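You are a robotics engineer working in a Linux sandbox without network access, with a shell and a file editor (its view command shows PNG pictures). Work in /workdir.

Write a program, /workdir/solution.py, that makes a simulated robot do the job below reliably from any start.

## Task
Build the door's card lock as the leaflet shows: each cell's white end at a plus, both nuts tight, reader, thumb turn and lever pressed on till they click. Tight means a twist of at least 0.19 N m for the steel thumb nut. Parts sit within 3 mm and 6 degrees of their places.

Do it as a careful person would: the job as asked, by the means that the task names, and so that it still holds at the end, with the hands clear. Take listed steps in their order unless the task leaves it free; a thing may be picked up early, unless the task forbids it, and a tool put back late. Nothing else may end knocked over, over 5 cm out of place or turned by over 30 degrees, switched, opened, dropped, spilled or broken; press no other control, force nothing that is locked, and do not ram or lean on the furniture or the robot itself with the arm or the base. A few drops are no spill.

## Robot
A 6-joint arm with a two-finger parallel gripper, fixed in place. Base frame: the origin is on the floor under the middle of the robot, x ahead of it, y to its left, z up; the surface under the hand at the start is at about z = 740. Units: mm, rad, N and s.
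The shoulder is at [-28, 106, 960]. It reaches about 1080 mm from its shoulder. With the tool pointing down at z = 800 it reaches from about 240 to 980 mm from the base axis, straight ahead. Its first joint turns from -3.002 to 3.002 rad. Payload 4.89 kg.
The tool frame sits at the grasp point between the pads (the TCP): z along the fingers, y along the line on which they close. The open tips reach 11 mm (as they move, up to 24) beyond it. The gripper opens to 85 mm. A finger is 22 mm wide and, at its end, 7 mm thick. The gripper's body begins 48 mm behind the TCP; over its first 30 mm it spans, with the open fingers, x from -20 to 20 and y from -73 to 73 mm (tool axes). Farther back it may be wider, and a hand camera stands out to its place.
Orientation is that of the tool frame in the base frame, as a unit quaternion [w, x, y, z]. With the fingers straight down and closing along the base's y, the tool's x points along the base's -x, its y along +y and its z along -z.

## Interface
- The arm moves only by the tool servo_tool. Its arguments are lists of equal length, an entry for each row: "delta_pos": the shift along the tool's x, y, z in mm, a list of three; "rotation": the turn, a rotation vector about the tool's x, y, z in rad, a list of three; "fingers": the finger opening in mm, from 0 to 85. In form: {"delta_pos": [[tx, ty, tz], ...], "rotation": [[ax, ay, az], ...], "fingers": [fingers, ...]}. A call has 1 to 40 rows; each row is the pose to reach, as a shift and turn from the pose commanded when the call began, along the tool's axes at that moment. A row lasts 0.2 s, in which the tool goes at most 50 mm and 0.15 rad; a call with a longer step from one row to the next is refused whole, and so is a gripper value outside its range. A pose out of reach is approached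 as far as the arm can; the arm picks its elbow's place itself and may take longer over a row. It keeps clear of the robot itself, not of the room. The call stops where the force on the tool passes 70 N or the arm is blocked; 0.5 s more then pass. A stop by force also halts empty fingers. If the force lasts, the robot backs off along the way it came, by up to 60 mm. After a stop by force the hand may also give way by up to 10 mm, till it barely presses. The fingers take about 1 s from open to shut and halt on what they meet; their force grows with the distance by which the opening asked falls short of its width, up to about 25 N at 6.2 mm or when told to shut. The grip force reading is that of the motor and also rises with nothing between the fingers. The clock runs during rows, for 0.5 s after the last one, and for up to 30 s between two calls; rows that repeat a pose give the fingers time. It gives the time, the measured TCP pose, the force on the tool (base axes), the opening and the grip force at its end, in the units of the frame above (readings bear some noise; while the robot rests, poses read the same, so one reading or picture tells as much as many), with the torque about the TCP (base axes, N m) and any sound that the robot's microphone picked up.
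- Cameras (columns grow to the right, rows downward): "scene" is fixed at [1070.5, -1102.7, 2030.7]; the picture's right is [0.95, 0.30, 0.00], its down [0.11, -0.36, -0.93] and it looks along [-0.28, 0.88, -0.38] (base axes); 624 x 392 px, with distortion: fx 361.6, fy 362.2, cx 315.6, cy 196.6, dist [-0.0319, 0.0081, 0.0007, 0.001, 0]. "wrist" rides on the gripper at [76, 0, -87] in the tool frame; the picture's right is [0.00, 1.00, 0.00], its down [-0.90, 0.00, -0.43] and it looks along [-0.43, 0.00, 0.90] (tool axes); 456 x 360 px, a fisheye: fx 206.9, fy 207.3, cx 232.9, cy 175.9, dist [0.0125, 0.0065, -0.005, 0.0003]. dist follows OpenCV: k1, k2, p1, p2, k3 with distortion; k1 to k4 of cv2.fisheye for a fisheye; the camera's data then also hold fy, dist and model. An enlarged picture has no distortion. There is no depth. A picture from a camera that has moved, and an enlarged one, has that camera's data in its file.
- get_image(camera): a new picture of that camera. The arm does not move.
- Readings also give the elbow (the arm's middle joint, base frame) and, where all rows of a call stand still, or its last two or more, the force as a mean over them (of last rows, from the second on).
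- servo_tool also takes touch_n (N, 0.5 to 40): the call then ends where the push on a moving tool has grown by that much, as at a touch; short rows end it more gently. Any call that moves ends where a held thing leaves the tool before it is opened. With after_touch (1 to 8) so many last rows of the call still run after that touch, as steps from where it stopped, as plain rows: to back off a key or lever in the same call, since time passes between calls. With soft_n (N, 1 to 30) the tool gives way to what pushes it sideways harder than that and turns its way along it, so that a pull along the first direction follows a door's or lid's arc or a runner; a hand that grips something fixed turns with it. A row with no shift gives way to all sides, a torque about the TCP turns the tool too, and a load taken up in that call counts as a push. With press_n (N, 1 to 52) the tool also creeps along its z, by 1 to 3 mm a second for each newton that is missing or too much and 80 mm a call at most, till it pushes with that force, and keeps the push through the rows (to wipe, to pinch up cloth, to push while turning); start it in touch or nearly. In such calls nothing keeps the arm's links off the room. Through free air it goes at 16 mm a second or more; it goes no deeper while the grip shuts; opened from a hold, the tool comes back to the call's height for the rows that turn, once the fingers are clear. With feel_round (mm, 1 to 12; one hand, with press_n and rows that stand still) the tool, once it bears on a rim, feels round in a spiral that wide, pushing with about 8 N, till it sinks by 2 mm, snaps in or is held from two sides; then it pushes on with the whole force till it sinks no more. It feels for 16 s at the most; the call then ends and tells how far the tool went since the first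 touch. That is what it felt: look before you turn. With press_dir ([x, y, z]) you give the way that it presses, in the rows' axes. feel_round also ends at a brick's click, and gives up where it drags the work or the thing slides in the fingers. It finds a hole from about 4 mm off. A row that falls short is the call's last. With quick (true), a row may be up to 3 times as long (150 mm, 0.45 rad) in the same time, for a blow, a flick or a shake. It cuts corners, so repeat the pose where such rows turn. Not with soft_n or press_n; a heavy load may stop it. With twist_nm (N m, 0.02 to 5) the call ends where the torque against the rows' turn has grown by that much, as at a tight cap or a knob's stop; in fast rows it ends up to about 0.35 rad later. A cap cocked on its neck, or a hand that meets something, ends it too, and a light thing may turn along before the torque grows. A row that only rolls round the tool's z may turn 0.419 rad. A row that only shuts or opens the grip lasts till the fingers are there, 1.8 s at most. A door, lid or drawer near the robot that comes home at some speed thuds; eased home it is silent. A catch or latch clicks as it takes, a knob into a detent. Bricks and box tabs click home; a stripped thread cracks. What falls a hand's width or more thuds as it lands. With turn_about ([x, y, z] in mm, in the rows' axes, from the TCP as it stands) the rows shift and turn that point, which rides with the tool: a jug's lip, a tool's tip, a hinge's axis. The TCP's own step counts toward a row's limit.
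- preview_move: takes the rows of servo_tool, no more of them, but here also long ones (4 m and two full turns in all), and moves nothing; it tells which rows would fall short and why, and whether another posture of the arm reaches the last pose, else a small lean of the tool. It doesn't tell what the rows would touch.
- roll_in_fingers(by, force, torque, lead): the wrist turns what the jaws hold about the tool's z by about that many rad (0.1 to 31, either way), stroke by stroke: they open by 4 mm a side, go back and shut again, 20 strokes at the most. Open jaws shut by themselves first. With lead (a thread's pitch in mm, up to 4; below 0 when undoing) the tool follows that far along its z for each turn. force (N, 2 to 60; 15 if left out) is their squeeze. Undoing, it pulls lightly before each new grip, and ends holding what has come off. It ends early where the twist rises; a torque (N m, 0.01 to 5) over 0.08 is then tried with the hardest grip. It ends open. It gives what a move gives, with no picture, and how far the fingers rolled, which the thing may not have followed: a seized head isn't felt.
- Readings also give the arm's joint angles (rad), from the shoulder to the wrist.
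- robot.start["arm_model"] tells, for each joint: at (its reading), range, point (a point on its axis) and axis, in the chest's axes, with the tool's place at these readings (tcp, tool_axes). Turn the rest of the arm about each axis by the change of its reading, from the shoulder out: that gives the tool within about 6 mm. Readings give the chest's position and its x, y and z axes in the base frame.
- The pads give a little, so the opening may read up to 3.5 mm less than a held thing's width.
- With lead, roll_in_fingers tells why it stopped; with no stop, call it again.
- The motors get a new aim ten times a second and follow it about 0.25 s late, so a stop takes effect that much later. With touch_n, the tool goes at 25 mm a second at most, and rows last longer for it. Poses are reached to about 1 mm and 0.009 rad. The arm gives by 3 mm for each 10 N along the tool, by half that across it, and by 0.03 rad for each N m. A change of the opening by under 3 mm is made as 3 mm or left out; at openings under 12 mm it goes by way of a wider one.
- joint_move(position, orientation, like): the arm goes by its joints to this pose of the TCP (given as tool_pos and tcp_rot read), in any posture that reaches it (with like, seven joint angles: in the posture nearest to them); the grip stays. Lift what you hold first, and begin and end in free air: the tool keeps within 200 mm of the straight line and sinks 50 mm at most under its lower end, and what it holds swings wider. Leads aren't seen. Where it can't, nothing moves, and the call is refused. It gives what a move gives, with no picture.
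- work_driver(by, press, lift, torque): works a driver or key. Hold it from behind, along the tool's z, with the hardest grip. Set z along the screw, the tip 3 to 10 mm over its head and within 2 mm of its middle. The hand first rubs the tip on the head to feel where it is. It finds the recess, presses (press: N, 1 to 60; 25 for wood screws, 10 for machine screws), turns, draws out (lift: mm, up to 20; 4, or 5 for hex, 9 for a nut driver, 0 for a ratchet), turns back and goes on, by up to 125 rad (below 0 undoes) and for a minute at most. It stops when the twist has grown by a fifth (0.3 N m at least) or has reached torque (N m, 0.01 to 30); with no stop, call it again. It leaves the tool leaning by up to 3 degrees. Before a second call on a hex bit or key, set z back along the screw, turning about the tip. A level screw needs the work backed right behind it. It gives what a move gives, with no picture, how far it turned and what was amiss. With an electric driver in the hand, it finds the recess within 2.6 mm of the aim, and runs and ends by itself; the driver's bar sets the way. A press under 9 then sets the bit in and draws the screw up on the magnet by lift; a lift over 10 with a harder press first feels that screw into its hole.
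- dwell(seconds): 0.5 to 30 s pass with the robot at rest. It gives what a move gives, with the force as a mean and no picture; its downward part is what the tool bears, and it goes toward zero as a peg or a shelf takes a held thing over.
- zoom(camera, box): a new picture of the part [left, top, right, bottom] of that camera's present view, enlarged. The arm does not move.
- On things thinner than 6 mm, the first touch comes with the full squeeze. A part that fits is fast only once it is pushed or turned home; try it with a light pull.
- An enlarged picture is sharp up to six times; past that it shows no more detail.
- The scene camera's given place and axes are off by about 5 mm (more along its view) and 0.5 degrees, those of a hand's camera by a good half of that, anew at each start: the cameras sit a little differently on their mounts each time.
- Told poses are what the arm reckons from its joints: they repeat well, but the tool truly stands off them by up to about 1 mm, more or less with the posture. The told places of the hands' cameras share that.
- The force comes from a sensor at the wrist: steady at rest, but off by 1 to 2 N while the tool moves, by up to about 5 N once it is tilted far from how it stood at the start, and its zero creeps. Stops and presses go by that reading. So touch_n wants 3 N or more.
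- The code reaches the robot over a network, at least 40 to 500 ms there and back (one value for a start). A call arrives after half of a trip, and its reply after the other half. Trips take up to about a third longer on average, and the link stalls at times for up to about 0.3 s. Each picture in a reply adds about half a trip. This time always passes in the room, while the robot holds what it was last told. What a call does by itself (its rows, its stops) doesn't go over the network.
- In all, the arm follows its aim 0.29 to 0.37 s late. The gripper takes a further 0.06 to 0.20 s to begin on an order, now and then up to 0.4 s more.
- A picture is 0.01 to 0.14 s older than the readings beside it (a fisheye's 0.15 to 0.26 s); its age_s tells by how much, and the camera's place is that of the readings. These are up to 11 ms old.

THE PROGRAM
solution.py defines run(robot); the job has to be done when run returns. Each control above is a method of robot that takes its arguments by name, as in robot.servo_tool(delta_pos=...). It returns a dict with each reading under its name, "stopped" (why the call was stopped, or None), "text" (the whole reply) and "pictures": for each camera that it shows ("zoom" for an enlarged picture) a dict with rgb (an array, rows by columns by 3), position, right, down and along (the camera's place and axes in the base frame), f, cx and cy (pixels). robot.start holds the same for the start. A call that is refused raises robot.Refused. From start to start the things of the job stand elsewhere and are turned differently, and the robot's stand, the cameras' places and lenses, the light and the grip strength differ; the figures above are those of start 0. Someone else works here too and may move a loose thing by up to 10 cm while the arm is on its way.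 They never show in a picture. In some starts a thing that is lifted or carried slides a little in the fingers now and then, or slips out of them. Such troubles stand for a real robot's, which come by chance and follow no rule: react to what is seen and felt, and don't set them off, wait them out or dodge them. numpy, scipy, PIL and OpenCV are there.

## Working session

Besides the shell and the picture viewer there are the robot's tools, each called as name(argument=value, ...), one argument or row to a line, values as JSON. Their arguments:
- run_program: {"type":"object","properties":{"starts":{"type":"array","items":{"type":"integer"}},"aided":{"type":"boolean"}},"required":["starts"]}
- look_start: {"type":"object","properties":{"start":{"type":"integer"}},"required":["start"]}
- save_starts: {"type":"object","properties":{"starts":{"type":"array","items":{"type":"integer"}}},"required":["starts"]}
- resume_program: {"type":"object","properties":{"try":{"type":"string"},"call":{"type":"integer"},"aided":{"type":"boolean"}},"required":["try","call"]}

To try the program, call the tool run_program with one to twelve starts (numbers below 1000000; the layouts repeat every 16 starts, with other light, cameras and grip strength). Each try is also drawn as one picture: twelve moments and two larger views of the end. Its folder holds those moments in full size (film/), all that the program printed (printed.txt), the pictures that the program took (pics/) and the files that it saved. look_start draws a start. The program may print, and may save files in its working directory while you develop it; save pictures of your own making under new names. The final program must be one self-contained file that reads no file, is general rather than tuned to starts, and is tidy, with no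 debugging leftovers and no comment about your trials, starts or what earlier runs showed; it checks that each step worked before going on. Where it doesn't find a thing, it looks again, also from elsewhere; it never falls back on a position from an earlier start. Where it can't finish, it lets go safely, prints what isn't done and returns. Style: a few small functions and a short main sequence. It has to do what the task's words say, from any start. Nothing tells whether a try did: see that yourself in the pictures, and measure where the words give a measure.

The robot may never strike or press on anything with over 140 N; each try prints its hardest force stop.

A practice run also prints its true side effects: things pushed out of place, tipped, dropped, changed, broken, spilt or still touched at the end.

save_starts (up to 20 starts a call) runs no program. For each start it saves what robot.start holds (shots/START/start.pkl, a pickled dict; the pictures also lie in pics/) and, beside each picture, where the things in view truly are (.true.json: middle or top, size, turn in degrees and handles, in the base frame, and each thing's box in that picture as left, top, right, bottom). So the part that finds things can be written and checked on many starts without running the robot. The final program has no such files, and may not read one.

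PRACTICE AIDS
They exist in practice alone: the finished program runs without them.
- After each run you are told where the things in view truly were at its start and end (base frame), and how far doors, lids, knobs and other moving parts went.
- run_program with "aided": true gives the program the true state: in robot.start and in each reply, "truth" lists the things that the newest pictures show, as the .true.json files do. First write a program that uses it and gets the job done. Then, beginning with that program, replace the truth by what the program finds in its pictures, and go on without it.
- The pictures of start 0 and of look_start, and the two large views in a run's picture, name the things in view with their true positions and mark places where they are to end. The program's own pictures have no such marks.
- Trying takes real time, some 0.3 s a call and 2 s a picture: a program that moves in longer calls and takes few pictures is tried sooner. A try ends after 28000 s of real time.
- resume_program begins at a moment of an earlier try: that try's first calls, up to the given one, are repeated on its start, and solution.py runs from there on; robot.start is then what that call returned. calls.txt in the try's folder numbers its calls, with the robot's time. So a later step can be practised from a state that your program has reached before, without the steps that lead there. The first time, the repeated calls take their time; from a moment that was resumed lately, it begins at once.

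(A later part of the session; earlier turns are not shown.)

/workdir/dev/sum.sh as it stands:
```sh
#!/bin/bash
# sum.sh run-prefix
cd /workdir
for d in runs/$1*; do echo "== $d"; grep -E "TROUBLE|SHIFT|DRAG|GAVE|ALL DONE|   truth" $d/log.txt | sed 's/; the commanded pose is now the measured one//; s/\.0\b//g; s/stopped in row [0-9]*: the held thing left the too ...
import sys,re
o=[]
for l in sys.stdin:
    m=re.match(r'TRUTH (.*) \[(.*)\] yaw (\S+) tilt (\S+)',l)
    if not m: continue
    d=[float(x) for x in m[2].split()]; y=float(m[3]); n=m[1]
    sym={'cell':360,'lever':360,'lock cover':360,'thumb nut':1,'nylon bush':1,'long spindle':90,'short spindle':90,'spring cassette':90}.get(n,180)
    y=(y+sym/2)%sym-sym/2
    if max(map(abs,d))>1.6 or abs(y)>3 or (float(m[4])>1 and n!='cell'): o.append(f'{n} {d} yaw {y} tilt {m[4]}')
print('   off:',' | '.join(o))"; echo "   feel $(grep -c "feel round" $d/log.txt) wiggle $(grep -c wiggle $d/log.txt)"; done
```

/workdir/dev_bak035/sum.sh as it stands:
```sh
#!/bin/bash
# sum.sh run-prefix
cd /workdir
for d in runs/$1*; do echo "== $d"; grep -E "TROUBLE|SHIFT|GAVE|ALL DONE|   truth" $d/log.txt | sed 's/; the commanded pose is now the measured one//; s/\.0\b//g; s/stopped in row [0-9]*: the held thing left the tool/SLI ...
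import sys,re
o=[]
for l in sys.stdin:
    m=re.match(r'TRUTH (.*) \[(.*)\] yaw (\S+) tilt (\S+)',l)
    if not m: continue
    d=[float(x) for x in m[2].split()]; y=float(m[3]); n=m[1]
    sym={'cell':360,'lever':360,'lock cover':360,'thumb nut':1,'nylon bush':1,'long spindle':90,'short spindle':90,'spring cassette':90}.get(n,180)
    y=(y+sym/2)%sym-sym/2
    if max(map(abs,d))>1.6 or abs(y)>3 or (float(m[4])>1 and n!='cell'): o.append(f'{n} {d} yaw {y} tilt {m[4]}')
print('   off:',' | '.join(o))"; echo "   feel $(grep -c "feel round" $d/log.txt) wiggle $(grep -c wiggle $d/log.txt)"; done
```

run_program(
  starts=[56,58,48,54,65,66,67,68,69,71,73,75],
  aided=true,
)

```text
start 56: the program ran to its end; ended at 1602 s after 443 calls; force stops 0; side effects: none; picture: runs/038_start56/film.png
truly, at the start (base frame, mm): long spindle middle [758.0, 295.0, 783.0], turned -30.0 degrees; spring cassette middle [475.0, 406.0, 746.0], turned 87.0 degrees; clutch motor middle [658.0, 288.0, 750.0], turned -111.0 degrees; circuit board middle [219.0, 520.0, 746.0], turned -169.0 degrees; cell holder middle [340.0, 590.0, 745.0], turned 58.0 degrees; green cell middle [555.0, 807.0, 747.0], turned 73.0 degrees; green cell middle [556.0, 721.0, 747.0], turned 54.0 degrees; green cell middle [434.0, 658.0, 751.0], turned 48.0 degrees; green cell middle [462.0, 633.0, 751.0], turned 48.0 degrees; lock cover middle [394.0, 355.0, 754.0], turned 137.0 degrees; nylon bush middle [396.0, 473.0, 744.0], turned 1.0 degrees; steel thumb nut middle [419.0, 571.0, 747.0], turned -75.0 degrees; steel thumb nut middle [454.0, 495.0, 747.0], turned 162.0 degrees; card reader middle [686.0, 93.0, 747.0], turned -141.0 degrees; thumb turn middle [548.0, 349.0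, 754.0], turned -119.0 degrees; lever handle middle [810.0, 206.0, 791.0], turned -30.0 degrees
truly, at the end (base frame, mm): lock cover middle [605.0, 477.0, 795.0], turned -45.0 degrees; nylon bush middle [644.0, 438.0, 813.0], turned -45.0 degrees; steel thumb nut middle [501.0, 581.0, 816.0], turned -47.0 degrees; steel thumb nut middle [708.0, 374.0, 816.0], turned 133.0 degrees; card reader middle [540.0, 543.0, 813.0], turned 135.0 degrees; thumb turn middle [680.0, 402.0, 823.0], turned 135.0 degrees; lever handle middle [608.0, 402.0, 839.0], turned -45.0 degrees; leaflet middle [798.0, 565.0, 873.0], turned -50.0 degrees; spindle block middle [777.0, 237.0, 767.0], turned -30.0 degrees; cell rest middle [421.0, 669.0, 744.0], turned -42.0 degrees

start 58: the program ran to its end; ended at 1809 s after 501 calls; force stops 0; side effects: none; picture: runs/038_start58/film.png
truly, at the start (base frame, mm): spring cassette middle [594.0, 339.0, 746.0], turned -20.0 degrees; circuit board middle [205.0, 621.0, 746.0], turned -102.0 degrees; cell holder middle [231.0, 739.0, 745.0], turned 97.0 degrees; green cell middle [369.0, 678.0, 747.0], turned -101.0 degrees; green cell middle [422.0, 870.0, 747.0], turned -116.0 degrees; green cell middle [529.0, 901.0, 747.0], turned 145.0 degrees; lock cover middle [368.0, 437.0, 754.0], turned 130.0 degrees; nylon bush middle [462.0, 464.0, 744.0], turned 52.0 degrees; steel thumb nut middle [360.0, 582.0, 747.0], turned 174.0 degrees; steel thumb nut middle [465.0, 544.0, 747.0], turned 98.0 degrees; card reader middle [697.0, 274.0, 747.0], turned -32.0 degrees; thumb turn middle [553.0, 427.0, 754.0], turned 48.0 degrees; lever handle middle [833.0, 337.0, 791.0], turned -35.0 degrees
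truly, at the end (base frame, mm): lock cover middle [605.0, 548.0, 795.0], turned -45.0 degrees; nylon bush middle [644.0, 508.0, 813.0], turned 38.0 degrees; steel thumb nut middle [501.0, 651.0, 816.0], turned -138.0 degrees; steel thumb nut middle [708.0, 445.0, 816.0], turned 63.0 degrees; card reader middle [540.0, 613.0, 813.0], turned -45.0 degrees; thumb turn middle [680.0, 473.0, 823.0], turned -45.0 degrees; lever handle middle [608.0, 472.0, 839.0], turned -45.0 degrees; leaflet middle [752.0, 696.0, 873.0], turned -45.0 degrees; spindle block middle [803.0, 370.0, 767.0], turned -35.0 degrees; cell rest middle [414.0, 753.0, 744.0], turned -45.0 degrees
cell: the cell is not where it was

start 48: the program ran to its end; ended at 1724 s after 456 calls; force stops 0; side effects: none; picture: runs/038_start48/film.png
truly, at the start (base frame, mm): long spindle middle [839.0, 435.0, 783.0], turned -40.0 degrees; spring cassette middle [783.0, 263.0, 746.0], turned -88.0 degrees; clutch motor middle [646.0, 400.0, 750.0], turned -65.0 degrees; circuit board middle [236.0, 605.0, 746.0], turned -135.0 degrees; cell holder middle [282.0, 666.0, 745.0], turned 112.0 degrees; green cell middle [358.0, 904.0, 747.0], turned 16.0 degrees; green cell middle [354.0, 809.0, 747.0], turned 123.0 degrees; green cell middle [570.0, 846.0, 747.0], turned 82.0 degrees; green cell middle [502.0, 734.0, 750.0], turned 111.0 degrees; lock cover middle [437.0, 435.0, 754.0], turned -43.0 degrees; nylon bush middle [497.0, 591.0, 744.0], turned 138.0 degrees; steel thumb nut middle [438.0, 693.0, 747.0], turned -41.0 degrees; steel thumb nut middle [506.0, 524.0, 747.0], turned -12.0 degrees; card reader middle [698.0, 182.0, 747.0], turned -118.0 degrees; thumb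 turn middle [544.0, 440.0, 754.0], turned 69.0 degrees; lever handle middle [875.0, 339.0, 791.0], turned -40.0 degrees
truly, at the end (base frame, mm): lock cover middle [640.0, 583.0, 795.0], turned -45.0 degrees; nylon bush middle [680.0, 544.0, 813.0], turned 129.0 degrees; steel thumb nut middle [537.0, 687.0, 816.0], turned 14.0 degrees; steel thumb nut middle [743.0, 480.0, 816.0], turned 15.0 degrees; card reader middle [575.0, 648.0, 813.0], turned 135.0 degrees; thumb turn middle [715.0, 508.0, 823.0], turned -45.0 degrees; lever handle middle [644.0, 508.0, 839.0], turned -45.0 degrees; leaflet middle [819.0, 691.0, 873.0], turned -42.0 degrees; spindle block middle [848.0, 375.0, 767.0], turned -40.0 degrees; cell rest middle [454.0, 795.0, 744.0], turned -45.0 degrees

start 54: the program ran to its end; ended at 1554 s after 440 calls; force stops 0; side effects: none; picture: runs/038_start54/film.png
truly, at the start (base frame, mm): long spindle middle [202.0, -752.0, 783.0], turned -122.0 degrees; short spindle middle [180.0, -789.0, 777.0], turned -122.0 degrees; spring cassette middle [109.0, -682.0, 746.0], turned -108.0 degrees; clutch motor middle [251.0, -844.0, 750.0], turned -125.0 degrees; circuit board middle [517.0, -186.0, 746.0], turned -123.0 degrees; cell holder middle [440.0, -297.0, 745.0], turned -176.0 degrees; green cell middle [759.0, -463.0, 747.0], turned -123.0 degrees; green cell middle [669.0, -502.0, 747.0], turned -146.0 degrees; green cell middle [637.0, -454.0, 747.0], turned -6.0 degrees; green cell middle [537.0, -417.0, 751.0], turned -45.0 degrees; lock cover middle [204.0, -414.0, 754.0], turned -128.0 degrees; nylon bush middle [477.0, -375.0, 744.0], turned -54.0 degrees; steel thumb nut middle [368.0, -393.0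, 747.0], turned -158.0 degrees; steel thumb nut middle [282.0, -482.0, 747.0], turned 86.0 degrees; card reader middle [-24.0, -619.0, 747.0], turned 36.0 degrees; thumb turn middle [229.0, -542.0, 754.0], turned 131.0 degrees
truly, at the end (base frame, mm): lock cover middle [371.0, -569.0, 795.0], turned -135.0 degrees; nylon bush middle [331.0, -609.0, 813.0], turned 179.0 degrees; steel thumb nut middle [268.0, -672.0, 816.0], turned -170.0 degrees; steel thumb nut middle [474.0, -466.0, 816.0], turned 104.0 degrees; card reader middle [436.0, -505.0, 813.0], turned -135.0 degrees; thumb turn middle [296.0, -644.0, 823.0], turned 45.0 degrees; lever handle middle [296.0, -573.0, 839.0], turned -135.0 degrees; leaflet middle [519.0, -717.0, 873.0], turned -135.0 degrees; spindle block middle [144.0, -769.0, 767.0], turned -122.0 degrees; cell rest middle [576.0, -378.0, 744.0], turned -135.0 degrees
cell holder: stopped in row 9: the held thing left the tool; the commanded pose is now the measured one

start 65: the program ran to its end; ended at 1941 s after 508 calls; force stops 0; side effects: none; picture: runs/038_start65/film.png
truly, at the start (base frame, mm): spring cassette middle [981.0, -301.0, 746.0], turned -25.0 degrees; clutch motor middle [595.0, -348.0, 750.0], turned -160.0 degrees; circuit board middle [618.0, 245.0, 746.0], turned 126.0 degrees; cell holder middle [747.0, 248.0, 745.0], turned -137.0 degrees; green cell middle [951.0, 381.0, 747.0], turned -80.0 degrees; green cell middle [931.0, 261.0, 747.0], turned -95.0 degrees; lock cover middle [636.0, -83.0, 754.0], turned -94.0 degrees; steel thumb nut middle [775.0, 156.0, 747.0], turned 119.0 degrees; steel thumb nut middle [719.0, 31.0, 747.0], turned -166.0 degrees; card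 reader middle [687.0, -332.0, 747.0], turned -126.0 degrees; thumb turn middle [735.0, -79.0, 754.0], turned -95.0 degrees; lever handle middle [832.0, -292.0, 791.0], turned -97.0 degrees; zero button middle [675.0, 490.0, 751.0], turned -77.0 degrees; red service button middle [735.0, 490.0, 751.0], turned -88.0 degrees
truly, at the end (base frame, mm): lock cover middle [865.0, 10.0, 795.0], turned -90.0 degrees; nylon bush middle [865.0, -46.0, 813.0], turned -170.0 degrees; steel thumb nut middle [865.0, -136.0, 816.0], turned 86.0 degrees; steel thumb nut middle [865.0, 156.0, 816.0], turned -126.0 degrees; card reader middle [865.0, 102.0, 813.0], turned 90.0 degrees; thumb turn middle [865.0, -96.0, 823.0], turned -90.0 degrees; lever handle middle [814.0, -46.0, 839.0], turned -90.0 degrees; leaflet middle [1082.0, -9.0, 873.0], turned -89.0 degrees; spindle block middle [847.0, -250.0, 767.0], turned -97.0 degrees; cell rest middle [862.0, 311.0, 744.0], turned -103.0 degrees
card reader: stopped in row 20: the held thing left the tool; the commanded pose is now the measured one

start 66: the program ran to its end; ended at 1953 s after 489 calls; force stops 0; side effects: none; picture: runs/038_start66/film.png
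truly, at the start (base frame, mm): long spindle middle [867.0, 350.0, 783.0], turned -43.0 degrees; spring cassette middle [649.0, 207.0, 746.0], turned -5.0 degrees; clutch motor middle [987.0, 373.0, 750.0], turned 24.0 degrees; circuit board middle [341.0, 695.0, 746.0], turned 122.0 degrees; cell holder middle [421.0, 528.0, 745.0], turned 118.0 degrees; green cell middle [493.0, 789.0, 747.0], turned 73.0 degrees; green cell middle [529.0, 754.0, 747.0], turned 146.0 degrees; green cell middle [494.0, 600.0, 747.0], turned -26.0 degrees; green cell middle [564.0, 682.0, 747.0], turned -141.0 degrees; lock cover middle [479.0, 332.0, 754.0], turned -46.0 degrees; nylon bush middle [740.0, 227.0, 744.0], turned -11.0 degrees; steel thumb nut middle [460.0, 446.0, 747.0], turned 150.0 degrees; steel thumb nut middle [581.0, 436.0, 747.0], turned -99.0 degrees; card reader middle [776.0, 121.0, 747.0], turned 14.0 degrees; thumb turn middle [638.0, 329.0, 754.0], turned 69.0 degrees; lever handle middle [898.0, 252.0, 791.0], turned -43.0 degrees
truly, at the end (base frame, mm): lock cover middle [675.0, 478.0, 795.0], turned -45.0 degrees; nylon bush middle [714.0, 438.0, 813.0], turned -53.0 degrees; steel thumb nut middle [572.0, 581.0, 816.0], turned 161.0 degrees; steel thumb nut middle [779.0, 374.0, 816.0], turned -138.0 degrees; card reader middle [610.0, 543.0, 813.0], turned -45.0 degrees; thumb turn middle [750.0, 402.0, 823.0], turned -45.0 degrees; lever handle middle [679.0, 402.0, 839.0], turned -45.0 degrees; leaflet middle [817.0, 630.0, 873.0], turned -44.0 degrees; spindle block middle [873.0, 289.0, 767.0], turned -42.0 degrees; cell rest middle [484.0, 682.0, 744.0], turned -45.0 degrees
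cell holder: the cell holder is not where it was
cell: stopped in row 15: the held thing left the tool; the commanded pose is now the measured one

start 67: the program ran to its end; ended at 1573 s after 430 calls; force stops 0; side effects: none; picture: runs/038_start67/film.png
truly, at the start (base frame, mm): long spindle middle [913.0, 345.0, 783.0], turned -47.0 degrees; short spindle middle [943.0, 314.0, 777.0], turned -47.0 degrees; spring cassette middle [739.0, 221.0, 746.0], turned -10.0 degrees; clutch motor middle [654.0, 351.0, 750.0], turned -84.0 degrees; circuit board middle [365.0, 439.0, 746.0], turned 141.0 degrees; cell holder middle [392.0, 569.0, 745.0], turned 14.0 degrees; green cell middle [421.0, 667.0, 747.0], turned 97.0 degrees; lock cover middle [543.0, 332.0, 754.0], turned -43.0 degrees; nylon bush middle [412.0, 348.0, 744.0], turned 69.0 degrees; steel thumb nut middle [509.0, 500.0, 747.0], turned -139.0 degrees; steel thumb nut middle [559.0, 461.0, 747.0], turned -104.0 degrees; card reader middle [684.0, 142.0, 747.0], turned 42.0 degrees; thumb turn middle [701.0, 291.0, 754.0], turned 50.0 degrees; lever handle middle [937.0, 245.0, 791.0], turned -47.0 degrees; body wash bottle middle [965.0, 60.0, 804.0], turned -44.0 degrees; black name tab middle [940.0, -99.0, 759.0], turned -45.0 degrees
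truly, at the end (base frame, mm): lock cover middle [675.0, 478.0, 795.0], turned -45.0 degrees; nylon bush middle [715.0, 438.0, 813.0], turned 23.0 degrees; steel thumb nut middle [572.0, 581.0, 816.0], turned -167.0 degrees; steel thumb nut middle [779.0, 374.0, 816.0], turned -137.0 degrees; card reader middle [610.0, 543.0, 813.0], turned -45.0 degrees; thumb turn middle [750.0, 402.0, 823.0], turned -45.0 degrees; lever handle middle [679.0, 402.0, 839.0], turned -45.0 degrees; leaflet middle [823.0, 625.0, 873.0], turned -45.0 degrees; spindle block middle [914.0, 284.0, 767.0], turned -46.0 degrees; cell rest middle [484.0, 682.0, 744.0], turned -45.0 degrees

start 68: the program ran to its end; ended at 1587 s after 426 calls; force stops 0; side effects: none; picture: runs/038_start68/film.png
truly, at the start (base frame, mm): long spindle middle [875.0, 405.0, 783.0], turned -38.0 degrees; spring cassette middle [623.0, 446.0, 746.0], turned 161.0 degrees; clutch motor middle [799.0, 259.0, 750.0], turned -82.0 degrees; circuit board middle [381.0, 574.0, 746.0], turned 116.0 degrees; cell holder middle [280.0, 631.0, 745.0], turned 136.0 degrees; green cell middle [571.0, 874.0, 747.0], turned 148.0 degrees; green cell middle [494.0, 685.0, 751.0], turned 156.0 degrees; green cell middle [526.0, 770.0, 747.0], turned -114.0 degrees; lock cover middle [532.0, 412.0, 754.0], turned -44.0 degrees; nylon bush middle [545.0, 281.0, 744.0], turned -169.0 degrees; steel thumb nut middle [477.0, 569.0, 747.0], turned 51.0 degrees; steel thumb nut middle [518.0, 539.0, 747.0], turned 14.0 degrees; card reader middle [708.0, 199.0, 747.0], turned 49.0 degrees; thumb turn middle [722.0, 342.0, 754.0], turned 143.0 degrees; lever handle middle [913.0, 310.0, 791.0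], turned -38.0 degrees
truly, at the end (base frame, mm): lock cover middle [675.0, 548.0, 795.0], turned -45.0 degrees; nylon bush middle [715.0, 508.0, 813.0], turned 151.0 degrees; steel thumb nut middle [572.0, 651.0, 816.0], turned 72.0 degrees; steel thumb nut middle [779.0, 445.0, 816.0], turned 40.0 degrees; card reader middle [610.0, 613.0, 813.0], turned -45.0 degrees; thumb turn middle [750.0, 473.0, 823.0], turned 135.0 degrees; lever handle middle [679.0, 472.0, 839.0], turned -45.0 degrees; leaflet middle [823.0, 696.0, 873.0], turned -45.0 degrees; spindle block middle [885.0, 345.0, 767.0], turned -38.0 degrees; cell rest middle [449.0, 722.0, 744.0], turned -42.0 degrees

start 69: the program ran to its end; ended at 2111 s after 559 calls; force stops 0; side effects: none; picture: runs/038_start69/film.png
truly, at the start (base frame, mm): long spindle middle [845.0, 419.0, 783.0], turned -41.0 degrees; short spindle middle [878.0, 391.0, 777.0], turned -41.0 degrees; spring cassette middle [992.0, 403.0, 746.0], turned 98.0 degrees; clutch motor middle [692.0, 363.0, 750.0], turned 65.0 degrees; circuit board middle [472.0, 623.0, 746.0], turned 40.0 degrees; cell holder middle [581.0, 849.0, 745.0], turned 74.0 degrees; green cell middle [385.0, 606.0, 747.0], turned -105.0 degrees; lock cover middle [498.0, 404.0, 754.0], turned -45.0 degrees; nylon bush middle [799.0, 252.0, 744.0], turned -48.0 degrees; steel thumb nut middle [530.0, 549.0, 747.0], turned -90.0 degrees; steel thumb nut middle [673.0, 443.0, 747.0], turned 32.0 degrees; card reader middle [736.0, 170.0, 747.0], turned 6.0 degrees; thumb turn middle [632.0, 395.0, 754.0], turned -89.0 degrees; lever handle middle [880.0, 323.0, 791.0], turned -41.0 degrees
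truly, at the end (base frame, mm): lock cover middle [676.0, 549.0, 795.0], turned -45.0 degrees; nylon bush middle [715.0, 508.0, 813.0], turned -99.0 degrees; steel thumb nut middle [779.0, 445.0, 816.0], turned -109.0 degrees; steel thumb nut middle [572.0, 651.0, 816.0], turned -17.0 degrees; card reader middle [610.0, 614.0, 813.0], turned -45.0 degrees; thumb turn middle [750.0, 473.0, 823.0], turned 135.0 degrees; lever handle middle [679.0, 472.0, 839.0], turned -45.0 degrees; leaflet middle [813.0, 678.0, 873.0], turned -47.0 degrees; spindle block middle [853.0, 359.0, 767.0], turned -40.0 degrees; cell rest middle [485.0, 753.0, 744.0], turned -45.0 degrees
cell holder: stopped in row 20: the held thing left the tool; the commanded pose is now the measured one
lock cover: stopped in row 8: the held thing left the tool; the commanded pose is now the measured one
lever: a move was refused: row 1 steps farther than a row can; nothing moved

start 71: the program ran to its end; ended at 1793 s after 470 calls; force stops 0; side effects: none; picture: runs/038_start71/film.png
truly, at the start (base frame, mm): long spindle middle [694.0, -336.0, 783.0], turned -81.0 degrees; short spindle middle [701.0, -379.0, 777.0], turned -81.0 degrees; spring cassette middle [530.0, -405.0, 746.0], turned 114.0 degrees; clutch motor middle [533.0, -283.0, 750.0], turned 72.0 degrees; circuit board middle [508.0, 255.0, 746.0], turned -172.0 degrees; cell holder middle [503.0, 151.0, 745.0], turned 75.0 degrees; green cell middle [651.0, 199.0, 747.0], turned -55.0 degrees; green cell middle [809.0, 199.0, 747.0], turned 26.0 degrees; green cell middle [793.0, 77.0, 747.0], turned 131.0 degrees; lock cover middle [495.0, -71.0, 754.0], turned -88.0 degrees; nylon bush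 middle [584.0, 145.0, 744.0], turned -75.0 degrees; steel thumb nut middle [628.0, 72.0, 747.0], turned 137.0 degrees; steel thumb nut middle [600.0, -125.0, 747.0], turned -66.0 degrees; card reader middle [448.0, -413.0, 747.0], turned -87.0 degrees; thumb turn middle [611.0, -253.0, 754.0], turned 83.0 degrees; lever handle middle [657.0, -432.0, 791.0], turned -81.0 degrees
truly, at the end (base frame, mm): lock cover middle [715.0, -89.0, 795.0], turned -90.0 degrees; nylon bush middle [715.0, -146.0, 813.0], turned -112.0 degrees; steel thumb nut middle [715.0, -236.0, 816.0], turned 89.0 degrees; steel thumb nut middle [715.0, 56.0, 816.0], turned -70.0 degrees; card reader middle [716.0, 3.0, 813.0], turned -90.0 degrees; thumb turn middle [715.0, -196.0, 823.0], turned 91.0 degrees; lever handle middle [664.0, -146.0, 839.0], turned -90.0 degrees; leaflet middle [924.0, -90.0, 873.0], turned -90.0 degrees; spindle block middle [661.0, -387.0, 767.0], turned -81.0 degrees; cell rest middle [724.0, 205.0, 744.0], turned -82.0 degrees
cell holder: stopped in row 14: the held thing left the tool; the commanded pose is now the measured one
circuit board: the circuit board is not where it was

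start 73: the program crashed; ended at 3428 s after 764 calls; force stops 0; side effects: lock block tipped; picture: runs/038_start73/film.png
truly, at the start (base frame, mm): long spindle middle [891.0, 345.0, 783.0], turned -47.0 degrees; spring cassette middle [775.0, 223.0, 746.0], turned 112.0 degrees; clutch motor middle [930.0, 163.0, 750.0], turned 60.0 degrees; circuit board middle [302.0, 640.0, 746.0], turned -28.0 degrees; cell holder middle [432.0, 545.0, 745.0], turned 35.0 degrees; green cell middle [345.0, 709.0, 747.0], turned 112.0 degrees; green cell middle [537.0, 778.0, 747.0], turned 29.0 degrees; green cell middle [402.0, 658.0, 747.0], turned -25.0 degrees; green cell middle [459.0, 601.0, 747.0], turned 103.0 degrees; lock cover middle [498.0, 324.0, 754.0], turned -39.0 degrees; nylon bush middle [665.0, 104.0, 744.0], turned -35.0 degrees; steel thumb nut middle [484.0, 460.0, 747.0], turned 121.0 degrees; steel thumb nut middle [610.0, 363.0, 747.0], turned 76.0 degrees; card reader middle [810.0, 127.0, 747.0], turned 77.0 degrees; thumb turn middle [693.0, 280.0, 754.0], turned 130.0 degrees; lever handle middle [915.0, 245.0, 791.0], turned -47.0 degrees
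truly, at the end (base frame, mm): lock cover middle [675.0, 478.0, 795.0], turned -45.0 degrees; nylon bush middle [714.0, 437.0, 813.0], turned -82.0 degrees; steel thumb nut middle [779.0, 374.0, 816.0], turned 112.0 degrees; thumb turn middle [750.0, 402.0, 823.0], turned 135.0 degrees; lever handle middle [855.0, 323.0, 761.0], turned -16.0 degrees; conditioner bottle middle [1057.0, 138.0, 804.0], turned -37.0 degrees; body wash bottle middle [965.0, 60.0, 804.0], turned -44.0 degrees; spindle block middle [816.0, 330.0, 784.0], turned -23.0 degrees; lotion bottle middle [1064.0, 39.0, 804.0], turned -51.0 degrees; blue name tab middle [997.0, -42.0, 759.0], turned -45.0 degrees; green name tab middle [969.0, -71.0, 759.0], turned -45.0 degrees; tab block middle [969.0, -71.0, 747.0], turned -45.0 degrees; black name tab middle [940.0, -99.0, 759.0], turned -45.0 degrees; leaflet middle [819.0, 631.0, 873.0], turned -46.0 degrees
clutch motor: the hand has met something
the hand has met something
clutch motor: the clutch motor is not where it was
lever: the lever was not found
lever: there is no way to take the lever
lever: the lever was not found
lever: there is no way to take the lever
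Traceback (most recent call last):
  File "solution.py", line 1695, in run
    finish(bench)
    ~~~~~~^^^^^^^
  File "solution.py", line 1682, in finish
    build(bench) if undone(bench, INSIDE) else [do(bench, step) for step in undone(bench, OUTSIDE)]
    ~~~~~^^^^^^^
  File "solution.py", line 1557, in build
    do(bench, step)
    ~~^^^^^^^^^^^^^
  File "solution.py", line 1519, in do
    if advance(bench, step, thing):
       ~~~~~~~^^^^^^^^^^^^^^^^^^^^
  File "solution.py", line 1471, in advance
    views, seats = bench.locate(thing), seats_of(bench, step)
                   ~~~~~~~~~~~~^^^^^^^
  File "solution.py", line 1021, in locate
    for place in self.whereabouts(thing):
                 ~~~~~~~~~~~~~~~~^^^^^^^
  File "solution.py", line 1011, in whereabouts
    yield from self.leads(thing, [self.look_down(place, 420, 350)], place, (330, 330))[:3]
                                  ~~~~~~~~~~~~~~^^^^^^^^^^^^^^^^^
  File "solution.py", line 928, in look_down
    self.travel(tool)
    ~~~~~~~~~~~^^^^^^
  File "solution.py", line 920, in travel
    self.arm.move(*routes[0], goal, speed=32 if self.held else 48)
    ~~~~~~~~~~~~~^^^^^^^^^^^^^^^^^^^^^^^^^^^^^^^^^^^^^^^^^^^^^^^^^
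  File "solution.py", line 623, in move
    stopped = self.servo(part + part[-1:] * (1 if rows else 2))
  File "solution.py", line 595, in servo
    stopped = self.call("servo_tool", delta_pos=[T[:3, 3].tolist() for T in steps],
  File "solution.py", line 584, in call
    self.state = getattr(self.robot, control)(**arguments)
                 ~~~~~~~~~~~~~~~~~~~~~~~~~~~~^^^^^^^^^^^^^
  File "solution.py", line 1598, in call
    raise DevAbort()
<run_path>.DevAbort

start 75: the program ran to its end; ended at 1770 s after 469 calls; force stops 0; side effects: none; picture: runs/038_start75/film.png
truly, at the start (base frame, mm): long spindle middle [905.0, 332.0, 783.0], turned -40.0 degrees; spring cassette middle [713.0, 271.0, 746.0], turned -2.0 degrees; clutch motor middle [644.0, 139.0, 750.0], turned 61.0 degrees; circuit board middle [266.0, 623.0, 746.0], turned 1.0 degrees; cell holder middle [410.0, 559.0, 745.0], turned -48.0 degrees; green cell middle [417.0, 776.0, 747.0], turned -82.0 degrees; green cell middle [495.0, 770.0, 747.0], turned 70.0 degrees; green cell middle [529.0, 744.0, 747.0], turned 139.0 degrees; green cell middle [506.0, 619.0, 751.0], turned 44.0 degrees; lock cover middle [530.0, 332.0, 754.0], turned -44.0 degrees; nylon bush middle [528.0, 228.0, 744.0], turned -7.0 degrees; steel thumb nut middle [538.0, 484.0, 747.0], turned -126.0 degrees; steel thumb nut middle [591.0, 403.0, 747.0], turned -71.0 degrees; card reader middle [776.0, 134.0, 747.0], turned 31.0 degrees; thumb turn middle [637.0, 335.0, 754.0], turned 97.0 degrees; lever handle middle [940.0, 235.0, 791.0], turned -40.0 degrees
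truly, at the end (base frame, mm): lock cover middle [675.0, 478.0, 795.0], turned -45.0 degrees; nylon bush middle [714.0, 438.0, 813.0], turned -46.0 degrees; steel thumb nut middle [779.0, 374.0, 816.0], turned -169.0 degrees; steel thumb nut middle [572.0, 581.0, 816.0], turned -78.0 degrees; card reader middle [610.0, 543.0, 813.0], turned -45.0 degrees; thumb turn middle [750.0, 402.0, 823.0], turned 135.0 degrees; lever handle middle [679.0, 402.0, 839.0], turned -45.0 degrees; leaflet middle [827.0, 611.0, 873.0], turned -47.0 degrees; spindle block middle [913.0, 271.0, 767.0], turned -40.0 degrees; cell rest middle [467.0, 658.0, 744.0], turned -46.0 degrees
cell holder: it does not sit in its place
cell holder: it does not sit in its place
```

```bash
cd /workdir; cp -r dev dev_bak038; dev/sum.sh 038; grep -c TAKEN runs/038*/log.txt
```

```text
== runs/038_start48

SHIFT cell [-260.58 -167.44  -49.96]
SHIFT cell [-260.58 -167.44  -49.96]
ALL DONE 1714.00 454

   off: 
   feel 0 wiggle 5
== runs/038_start54

TROUBLE SLIP call 128 truth [([-92, -115, -34], 180, 14)]
SHIFT cell [-315.52  104.21  -49.88]
ALL DONE 1545.20 438

   off: 
   feel 0 wiggle 0
== runs/038_start56

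SHIFT cell [-256.08 -116.82  -49.94]
ALL DONE 1592.90 441

   off: 
   feel 0 wiggle 1
== runs/038_start58

SHIFT clutch motor [-119.54 -154.65  -50.03]
SHIFT cell [-259.05  -95.44  -50.05]
SHIFT cell [-258.28  -75.45  -50.05]
TROUBLE the cell is not where it was call 261 truth [([-119, 1, 3], 90, 1), ([-83, -0, 3], 90, 9), ([-242, 131, -43], -76, 50), ([-101, 0, 3], -89, 171)]
SHIFT cell [-307.31 -110.48  -50.06]
ALL DONE 1800.50 499

   off: 
   feel 0 wiggle 1
== runs/038_start65

SHIFT spring cassette [ 197.55 -131.08  -50.06]
SHIFT cell [-190.36 -168.66  -50.  ]
SHIFT cell [-127.93 -196.6   -50.01]
SHIFT nylon bush [ -26.41 -159.47  -50.02]
TROUBLE SLIP call 416 truth [([231, -163, -43], -73, 0)]
ALL DONE 1932.30 506

   off: 
   feel 0 wiggle 2
== runs/038_start66

SHIFT clutch motor [ 248.01 -195.76  -50.16]
TROUBLE the cell holder is not where it was call 141 truth [([-233, -94, -44], 160, 0)]
SHIFT cell holder [-215.93 -144.72  -49.97]
SHIFT cell [-215.2   -93.37  -49.96]
TROUBLE SLIP call 287 truth [([-119, -1, 4], 90, 1), ([-100, 0, 4], -90, 9), ([-210, -58, -42], 48, 8), ([-83, 0, 4], 90, 7)]
ALL DONE 1943.10 487

   off: lock cover [-0.1, 0.7, 1.7] yaw 0.0 tilt 0
   feel 0 wiggle 3
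== runs/038_start67

SHIFT cell [-229.24 -190.87  -50.08]
ALL DONE 1563.70 428

   off: lock cover [-0.3, 0.3, 1.8] yaw 0.0 tilt 0 | lever [0.2, 0.3, 1.8] yaw 0.0 tilt 0
   feel 0 wiggle 1
== runs/038_start68

SHIFT cell [-246.45 -172.98  -49.99]
ALL DONE 1577.90 424

   off: 
   feel 0 wiggle 0
== runs/038_start69

SHIFT spring cassette [ 226.76 -171.87  -50.08]
SHIFT cell holder [ 140.39 -121.07  -50.05]
TROUBLE SLIP call 174 truth [([-88, -1, 6], -1, 0)]
SHIFT cell [-174.59 -133.57  -50.  ]
TROUBLE SLIP call 337 truth [([-21, -200, -36], -1, 0)]
TROUBLE a move was refused: row 1 steps farther than a row can; nothing moved call 521 truth [([56, -52, 62], 0, 19)]
ALL DONE 2102.40 557

   off: spring cassette [0.3, -0.1, 0.5] yaw -6.0 tilt 0
   feel 1 wiggle 5
== runs/038_start71

TROUBLE SLIP call 127 truth [([-104, -125, -44], 14, 0)]
TROUBLE the circuit board is not where it was call 157 truth [([-395, -182, -43], -81, 0)]
SHIFT cell [-255.67  -65.04  -50.06]
ALL DONE 1784.00 468

   off: 
   feel 0 wiggle 0
== runs/038_start73

SHIFT clutch motor [ 204.33 -199.43  -50.  ]
TROUBLE the hand has met something call 97 truth [([403, -42, -39], 105, 0)]
SHIFT clutch motor [ 299.37 -211.7   -49.99]
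TROUBLE the clutch motor is not where it was call 178 truth [([253, -191, -39], 134, 0)]
TROUBLE the lever was not found call 580 truth []
TROUBLE there is no way to take the lever call 611 truth []
TROUBLE the lever was not found call 682 truth []
TROUBLE there is no way to take the lever call 752 truth []
GAVE UP: dev time limit

   off: lock cover [-0.5, 0.3, 1.7] yaw 0.0 tilt 0
   feel 0 wiggle 2
== runs/038_start75

TROUBLE not seated cell holder call 263
TROUBLE not seated cell holder call 282
ALL DONE 1760.50 467

   off: 
   feel 1 wiggle 4
runs/038_start48/log.txt:3
runs/038_start54/log.txt:0
runs/038_start56/log.txt:2
runs/038_start58/log.txt:0
runs/038_start65/log.txt:4
runs/038_start66/log.txt:2
runs/038_start67/log.txt:0
runs/038_start68/log.txt:0
runs/038_start69/log.txt:4
runs/038_start71/log.txt:4
runs/038_start73/log.txt:0
runs/038_start75/log.txt:1
```

View /workdir/runs/038_start73/film.png

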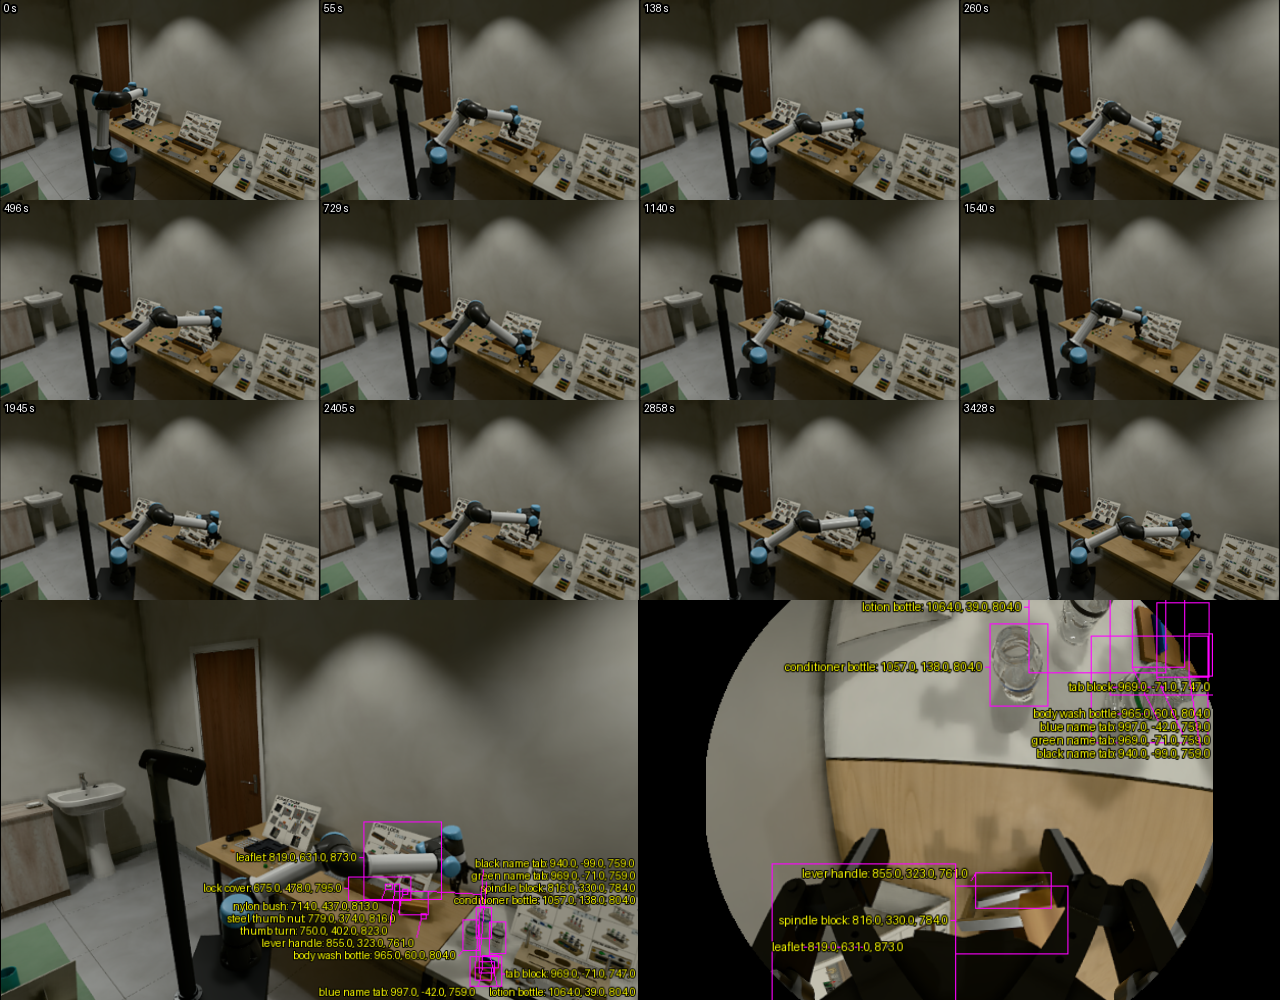

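```bash
cd /workdir && grep -v resid runs/038_start73/log.txt | sed -n '1,20p;38,85p' | cut -c1-200; sed -n 86,104p runs/038_start73/texts.txt | cut -c1-260
```

```text
door -0.70 0.65 0.24 [495.86 330.27 789.42]
door -0.70 0.65 0.86 [675.25 479.74 788.31]
calib 0.90 [675.18 477.47 788.8 ] [-0.    0.   -0.79] [ 0.49 -0.71 -1.3 ] [ 0.33 -4.93  0.19]
survey lock cover 0.86 [ -16.69 -234.15  -49.68]
survey card reader 0.91 [ 342.41 -152.32  -49.97]
survey cell holder 0.83 [-219.45 -123.78  -50.02]
survey cell rest 0.75 [-280.66    9.75  -49.98]
survey lever 0.76 [334.7   56.17 -20.02]
inspect lever 0.76 0.82 [ 0.07 -0.13  0.03]
survey spring cassette 0.92 [ 250.07 -109.55  -49.97]
survey circuit board 0.94 [-378.79 -148.66  -50.06]
survey clutch motor 0.92 [335.71   5.94 -48.85]
survey nylon bush 0.83 [ 256.34 -271.08  -50.  ]
survey thumb nut 0.99 [-123.51 -147.2   -50.03]
survey thumb nut 0.92 [  35.09 -126.6   -50.01]
survey thumb turn 0.77 [ 152.33 -127.78  -50.  ]
survey cell 0.91 [-397.52  -70.02  -50.  ]
survey cell 0.87 [-310.12  114.29  -49.97]
survey cell 0.85 [-321.12  -65.34  -50.  ]
survey cell 0.87 [-240.17  -65.06  -49.98]
CHECKPOINT 1 call 61
inspect short spindle 0.83 0.85 [ 0.15 -0.05  0.08]
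grasp [15.31  0.   58.38] width 6 lean 0.24 then 0.24 rest 0.00 cost 2.40 open 15
pregrasp short spindle 0.96 [0.03 0.12 0.05] z 6.07 tilt 0.03
   grip 5.90 6 [0.0, 0.3, 0.4] [ 0.1   0.61 -0.22]
   hold 0.92 0.79 [-0.03  0.18 -0.02] [ 0.08 -0.04 -0.13] 5.90
   hold 1.00 0.98 [-0.1  -0.01  0.04] [ 0.05 -0.34  0.06] 5.90
   drift 0.93 [-0.03 -0.07  0.02] 0.04
   miss [-0.03  0.21 35.87] [-0.06  0.37  0.14] [-0.6, 0.1, -0.5] 253.90
   miss [-0.1   0.    0.47] [-0.06  0.37  0.14] [0.1, 0.2, 0.5] 259.70
   hold 0.91 0.84 [ 0.05 -0.02  0.  ] [ 0.32  0.04 -0.32] 5.90
   drift 0.90 [ 0.01 -0.13  0.25] 0.03
   height 0.25
   drift 0.93 [ 0.   -0.07  0.04] 0.04
   verify short spindle 0.92 [-0.48  0.15  0.5 ] [ 0.06 -0.25  0.83] 0.52 
TRUTH short spindle [ 0.3 -0.5  1.2] yaw 90 tilt 0
cpu 104.91 4249.76
CHECKPOINT 2 call 82
inspect clutch motor 0.30 0.39 [ 1.18 -0.04  3.12]
   again 0.30 0.39 [ 1.18 -0.04  3.12]
inspect clutch motor 0.49 0.73 [-3.38 -1.03 12.45]
   again 0.59 0.88 [ -3.32 -16.78   0.76]
SHIFT clutch motor [ 204.33 -199.43  -50.  ]
grasp [-1.85 -0.   36.82] width 24 lean 0.92 then 0.92 rest 0.00 cost 7.80 open 29
pregrasp clutch motor 0.95 [ 1.41 -0.97  4.71] z 6.19 tilt 1.57
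   grip 19.70 24 [-0.7, -1.1, 0.1] [-0.15 -0.28 -0.39]
TROUBLE the hand has met something call 97
CHECKPOINT trouble97 call 97
   truth [([403.0, -42.0, -39.0], 105, 0)]
examine clutch motor 0.35 [715.94 244.95 805.55] door [ 193.22 -135.6    16.76] tilt 161.29
leads [array([210., -30., -40.]), array([ 175., -305.,   12.]), array([194., -57., -29.])]
examine clutch motor 0.35 [782.9  299.23 760.98] door [202.2  -49.88 -27.8 ] tilt 170.54
examine clutch motor 0.24 [528.62 143.53 814.18] door [ 132.47 -339.77   25.35] tilt 173.28
examine clutch motor 0.35 [794.68 282.54 819.72] door [222.32 -53.35  30.94] tilt 97.64
leads [array([403., -42., -44.]), array([-472., -129.,  -31.]), array([-477., -187.,  -33.]), array([-474.,  -75.,  -28.]), array([374., -33.,  23.])]
examine clutch motor 0.85 [929.88 162.77 749.03] door [402.63 -42.45 -39.73] tilt 0.48
SHIFT clutch motor [ 299.37 -211.7   -49.99]
grasp [ 2.59 -0.   26.96] width 24 lean 0.26 then 0.26 rest 0.00 cost 2.31 open 33
pregrasp clutch motor 0.93 [ 0.07 -0.1  -0.12] z 0.04 tilt 0.17
   grip 24.00 24 [-0.7, 0.5, 0.5] [-0.38  0.76  0.29]
examine clutch motor 0.89 [737.69 116.06 749.1 ] door [ 299.75 -211.36  -39.69] tilt 0.33
grasp [-4.68  0.   32.47] width 40 lean 0.12 then 0.12 rest 0.00 cost 1.20 open 49
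pregrasp clutch motor 0.05 [-0.  0. -0.] z 0.18 tilt 0.15
TROUBLE the clutch motor is not where it was call 178
CHECKPOINT trouble178 call 178
   truth [([253.0, -191.0, -39.0], 134, 0)]
examine clutch motor 0.43 [726.65 162.7  749.23] door [ 258.96 -186.19  -39.56] tilt 1.02
leads [array([ 252., -192.,  -40.])]
86 zoom [('camera', 'wrist')] None None None None 
87 servo_tool [] [839.5, 241.5, 887.8] [-0.8, 0.5, -0.1] [-0.03, -0.09, 0.02] 28.9 
88 servo_tool [] [860.3, 227.9, 853.1] [-0.9, -0.1, -0.8] [0.08, -0.13, 0.03] 28.9 
89 servo_tool [] [878.5, 216.7, 846.8] [-1.5, -0.4, -0.6] [0.15, -0.17, 0.02] 28.9 
90 servo_tool [] [883.2, 213.1, 799.6] [-1.2, 0.2, -0.3] [0.1, -0.11, -0.02] 28.9 
91 zoom [('camera', 'wrist')] None None None None 
92 servo_tool [] [881.9, 216.1, 796.7] [-0.9, -0.4, -0.2] [0.14, -0.08, 0.06] 28.9 
93 servo_tool [('touch_n', 5)] [880.7, 217.3, 768.1] [-1.0, -0.3, -0.5] [0.14, -0.1, 0.05] 28.9 
94 servo_tool [] [880.7, 217.0, 768.2] [-0.7, -1.1, 0.1] [0.09, -0.14, 0.0] 19.7 
95 servo_tool [] [881.1, 217.4, 848.2] [-1.5, 0.0, -4.1] [-0.14, -0.02, -0.03] 19.7 
96 servo_tool [] [852.0, 216.3, 855.3] [-0.4, 0.2, -4.1] [-0.21, -0.02, 0.04] 19.7 
97 servo_tool [] [814.2, 207.2, 829.9] [7.9, -18.9, 15.5] [1.04, 0.14, -0.62] 25.7 
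98 servo_tool [] [814.2, 207.4, 830.0] [7.6, -18.6, 15.0] [1.04, 0.08, -0.61] 25.7 
99 servo_tool [] [810.7, 214.7, 840.2] [2.9, -3.5, -0.3] [0.05, -0.16, -0.36] 25.1 
100 servo_tool [] [813.5, 208.1, 849.0] [-0.5, 1.7, -2.5] [-0.08, 0.06, -0.02] 23.2 
101 servo_tool [] [784.3, 209.0, 820.7] [1.4, -0.2, -0.9] [0.02, 0.06, -0.14] 7.6 
102 servo_tool [] [741.7, 206.6, 819.6] [2.9, -15.8, 27.1] [1.74, -1.22, -1.85] 25.9 
103 servo_tool [] [741.7, 206.9, 819.6] [2.7, -14.8, 27.5] [1.6, -1.32, -1.62] 26.5 
104 servo_tool [('touch_n', 4)] [741.9, 207.8, 820.2] [1.9, -0.6, 1.3] [-0.07, -0.1, -0.32] 26.5 stopped in row 3: the force on the tool changed by as much as was asked; the commanded pose now lies on the row's line, as far along as the tool got
```

```bash
cd /workdir && cat runs/03[458]_*/log.txt | grep -E "^   grip " | awk '{d=$2-$3; k=$3; n[k]++; if(!(k in lo)||d<lo[k])lo[k]=d; if(!(k in hi)||d>hi[k])hi[k]=d; if(d<-2.2) o[k]=o[k]" "d} END{for(k in n) print k,n[k],lo[k],hi[k],o[k]}' | sort -n; grep -v resid runs/038_start69/log.txt | grep -B22 -A28 "move was refused" | cut -c1-220; sed -n 514,524p runs/038_start69/texts.txt | cut -c1-250
```

```text
6 35 -6 0.1  -6
8 37 -0.1 0.2 
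10 32 -0.1 0.1 
14 23 -0.1 0.1 
16 32 -0.2 0.1 
18 2 0 0 
24 35 -4.3 0.2  -4.3
26.50 62 -1.7 0.4 
32 35 -2.4 0  -2.4 -2.4 -2.4 -2.4 -2.4
40 48 -0.1 0.2 
42 44 -0.1 0.2 
50.20 145 0.1 1.4 
54.40 42 -0.2 1.6 
56 32 -0.1 0.2 
66 32 -0.1 0.1 
76 1 0 0 
   hold 0.75 0.67 [ 0.03 -0.02 -0.09] [-0.04 -0.02  0.04] 10.00
   drift 0.81 [ 0.12 -0.11  0.51] 0.01
   height 1.12
   top -0.12
   pressed 14 False -0.12 [0.2, -0.2, 1.6]
   pressed 22 True -1.42 [0.6, -0.5, 2.1]
   drift 0.78 [0.1  0.05 0.39] 0.05
   verify thumb turn 0.61 [-0.15 -0.07  0.53] [ 0.52 -0.07 -0.17] 0.68 
   drift 0.79 [0.44 0.31 0.4 ] 0.08
   verify thumb turn 0.68 [-0.23 -0.16  0.46] [ 0.04  0.02 -0.2 ] 0.47 
TRUTH thumb turn [-0.2 -0.1  0.6] yaw 180 tilt 0
cpu 634.34 7184.67
CHECKPOINT 16 call 507
inspect lever 0.75 0.79 [-0.14  0.13 -0.  ]
grasp [11.03  0.   40.76] width 24 lean 0.24 then 0.24 rest 0.00 cost 2.40 open 33
pregrasp lever 0.89 [-0.24  0.04 -0.09] z 29.92 tilt 0.09
   grip 24.10 24 [-0.2, -0.4, 0.5] [-0.39  0.18  0.44]
   hold 0.56 0.54 [ 0.15 -0.13  0.11] [-0.14 -0.13  0.39] 24.10
   slid? (0.59, array([-1.19, -0.05,  1.1 ]), array([-0.  , -1.31,  0.16])) (0.55, array([-2.25, -0.18,  1.8 ]), array([ 0.23, -1.77,  0.05])) TAKEN
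   hold 0.18 0.18 [-0.    0.35  0.01] [-0.03 -0.    0.13] 24.10
   slid? (0.08, array([ 3.58, -0.08, 15.72]), array([ 0.07, -0.02, -0.04])) (0.49, array([-15.3 ,   0.11,   0.28]), array([ -0.02, -42.84,   0.14])) TAKEN
   drift 0.77 [ 0.   -0.19  0.26] 0.01
TROUBLE a move was refused: row 1 steps farther than a row can; nothing moved call 521
CHECKPOINT trouble521 call 521
   truth [([56.0, -52.0, 62.0], 0, 19)]
examine lever 0.65 [709.46 270.1  749.95] door [ 220.6  -172.22  -39.63] tilt 14.35
grasp [ 0.  -0.  40.3] width 24 lean 0.24 then 0.00 rest 0.00 cost 0.00 open 33
pregrasp lever 0.88 [-0.29  0.06  0.  ] z 2.91 tilt 14.05
   grip 24.10 24 [0.9, -0.3, 0.5] [-0.2   0.55  0.36]
   hold 0.84 0.68 [-0.09  0.06 -0.03] [ 0.03 -0.05 -0.17] 24.10
   hold 0.73 0.54 [0.05 0.08 0.1 ] [ 0.01 -0.16 -0.07] 24.10
   slid? (0.59, array([0.08, 0.07, 0.63]), array([-0.01, -0.16, -0.06])) (0.52, array([-1.34, -0.17,  2.34]), array([ 0.32,  1.18, -0.05])) TAKEN
   drift 0.76 [-0.11  0.01  0.28] 0.02
   miss [ 0.27 -0.38 22.36] [-0.22  0.07 -0.28] [0.1, 1.0, -0.4] 2071.60
   miss [ 0.34 -0.16  0.76] [-0.22  0.07 -0.28] [0.1, 0.3, 0.2] 2075.70
   hold 0.75 0.65 [-0.03 -0.    0.  ] [ 0.03 -0.15 -0.  ] 24.10
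   drift 0.77 [0.09 0.1  0.25] 0.01
   height 0.94
   top 1.55
   pressed 14 False 0.15 [1.3, 1.3, 13.4]
   pressed 22 True -1.05 [0.9, -0.5, 1.6]
   drift 0.72 [0.08 0.14 0.04] 0.02
   verify lever 0.79 [ 0.2  -0.01 -0.13] [ 0.42 -0.46  0.15] -0.00 
TRUTH lever [ 0.3 -0.   1. ] yaw 0 tilt 0
cpu 743.64 7464.19
CHECKPOINT 17 call 557
ALL DONE 2102.40 557
CHECKPOINT end call 559
514 servo_tool [('touch_n', 5)] [913.7, 362.6, 811.1] [0.2, -0.3, 0.1] [0.04, 0.03, 0.0] 33.1 
515 servo_tool [] [913.7, 362.6, 811.3] [-0.2, -0.4, 0.5] [0.09, 0.01, 0.03] 24.1 
516 servo_tool [] [914.1, 362.4, 859.3] [-0.3, 0.1, -1.2] [0.02, -0.07, -0.04] 24.1 
517 zoom [('camera', 'wrist')] None None None None 
518 servo_tool [] [715.8, 509.6, 901.2] [0.2, -0.5, -1.4] [0.09, -0.01, 0.0] 24.1 
519 zoom [('camera', 'wrist')] None None None None 
520 servo_tool [] [721.2, 514.9, 885.3] [0.2, -0.2, -1.3] [0.08, -0.01, 0.01] 24.1 out of reach, approached as far as the arm can: row 24 (row 24: joint 3 at its end (1 is at the shoulder); short by 4.0 mm and 0.07 rad)
522 servo_tool [] [721.2, 515.0, 885.3] [0.3, -0.8, -1.3] [0.16, 0.0, -0.01] 24.1 
523 servo_tool [] [719.9, 513.9, 896.1] [1.0, 0.2, -1.5] [0.01, 0.1, -0.03] 24.1 out of reach, approached as far as the arm can: row 2 (row 2: joint 3 at its end (1 is at the shoulder); short by 9.0 mm and 0.0 rad)
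524 servo_tool [] [719.6, 513.5, 904.6] [-0.3, 0.0, -1.2] [0.06, -0.08, 0.01] 24.1 
525 servo_tool [] [758.6, 319.1, 788.2] [0.8, -0.8, -0.6] [0.2, 0.03, -0.06] 24.1 
```

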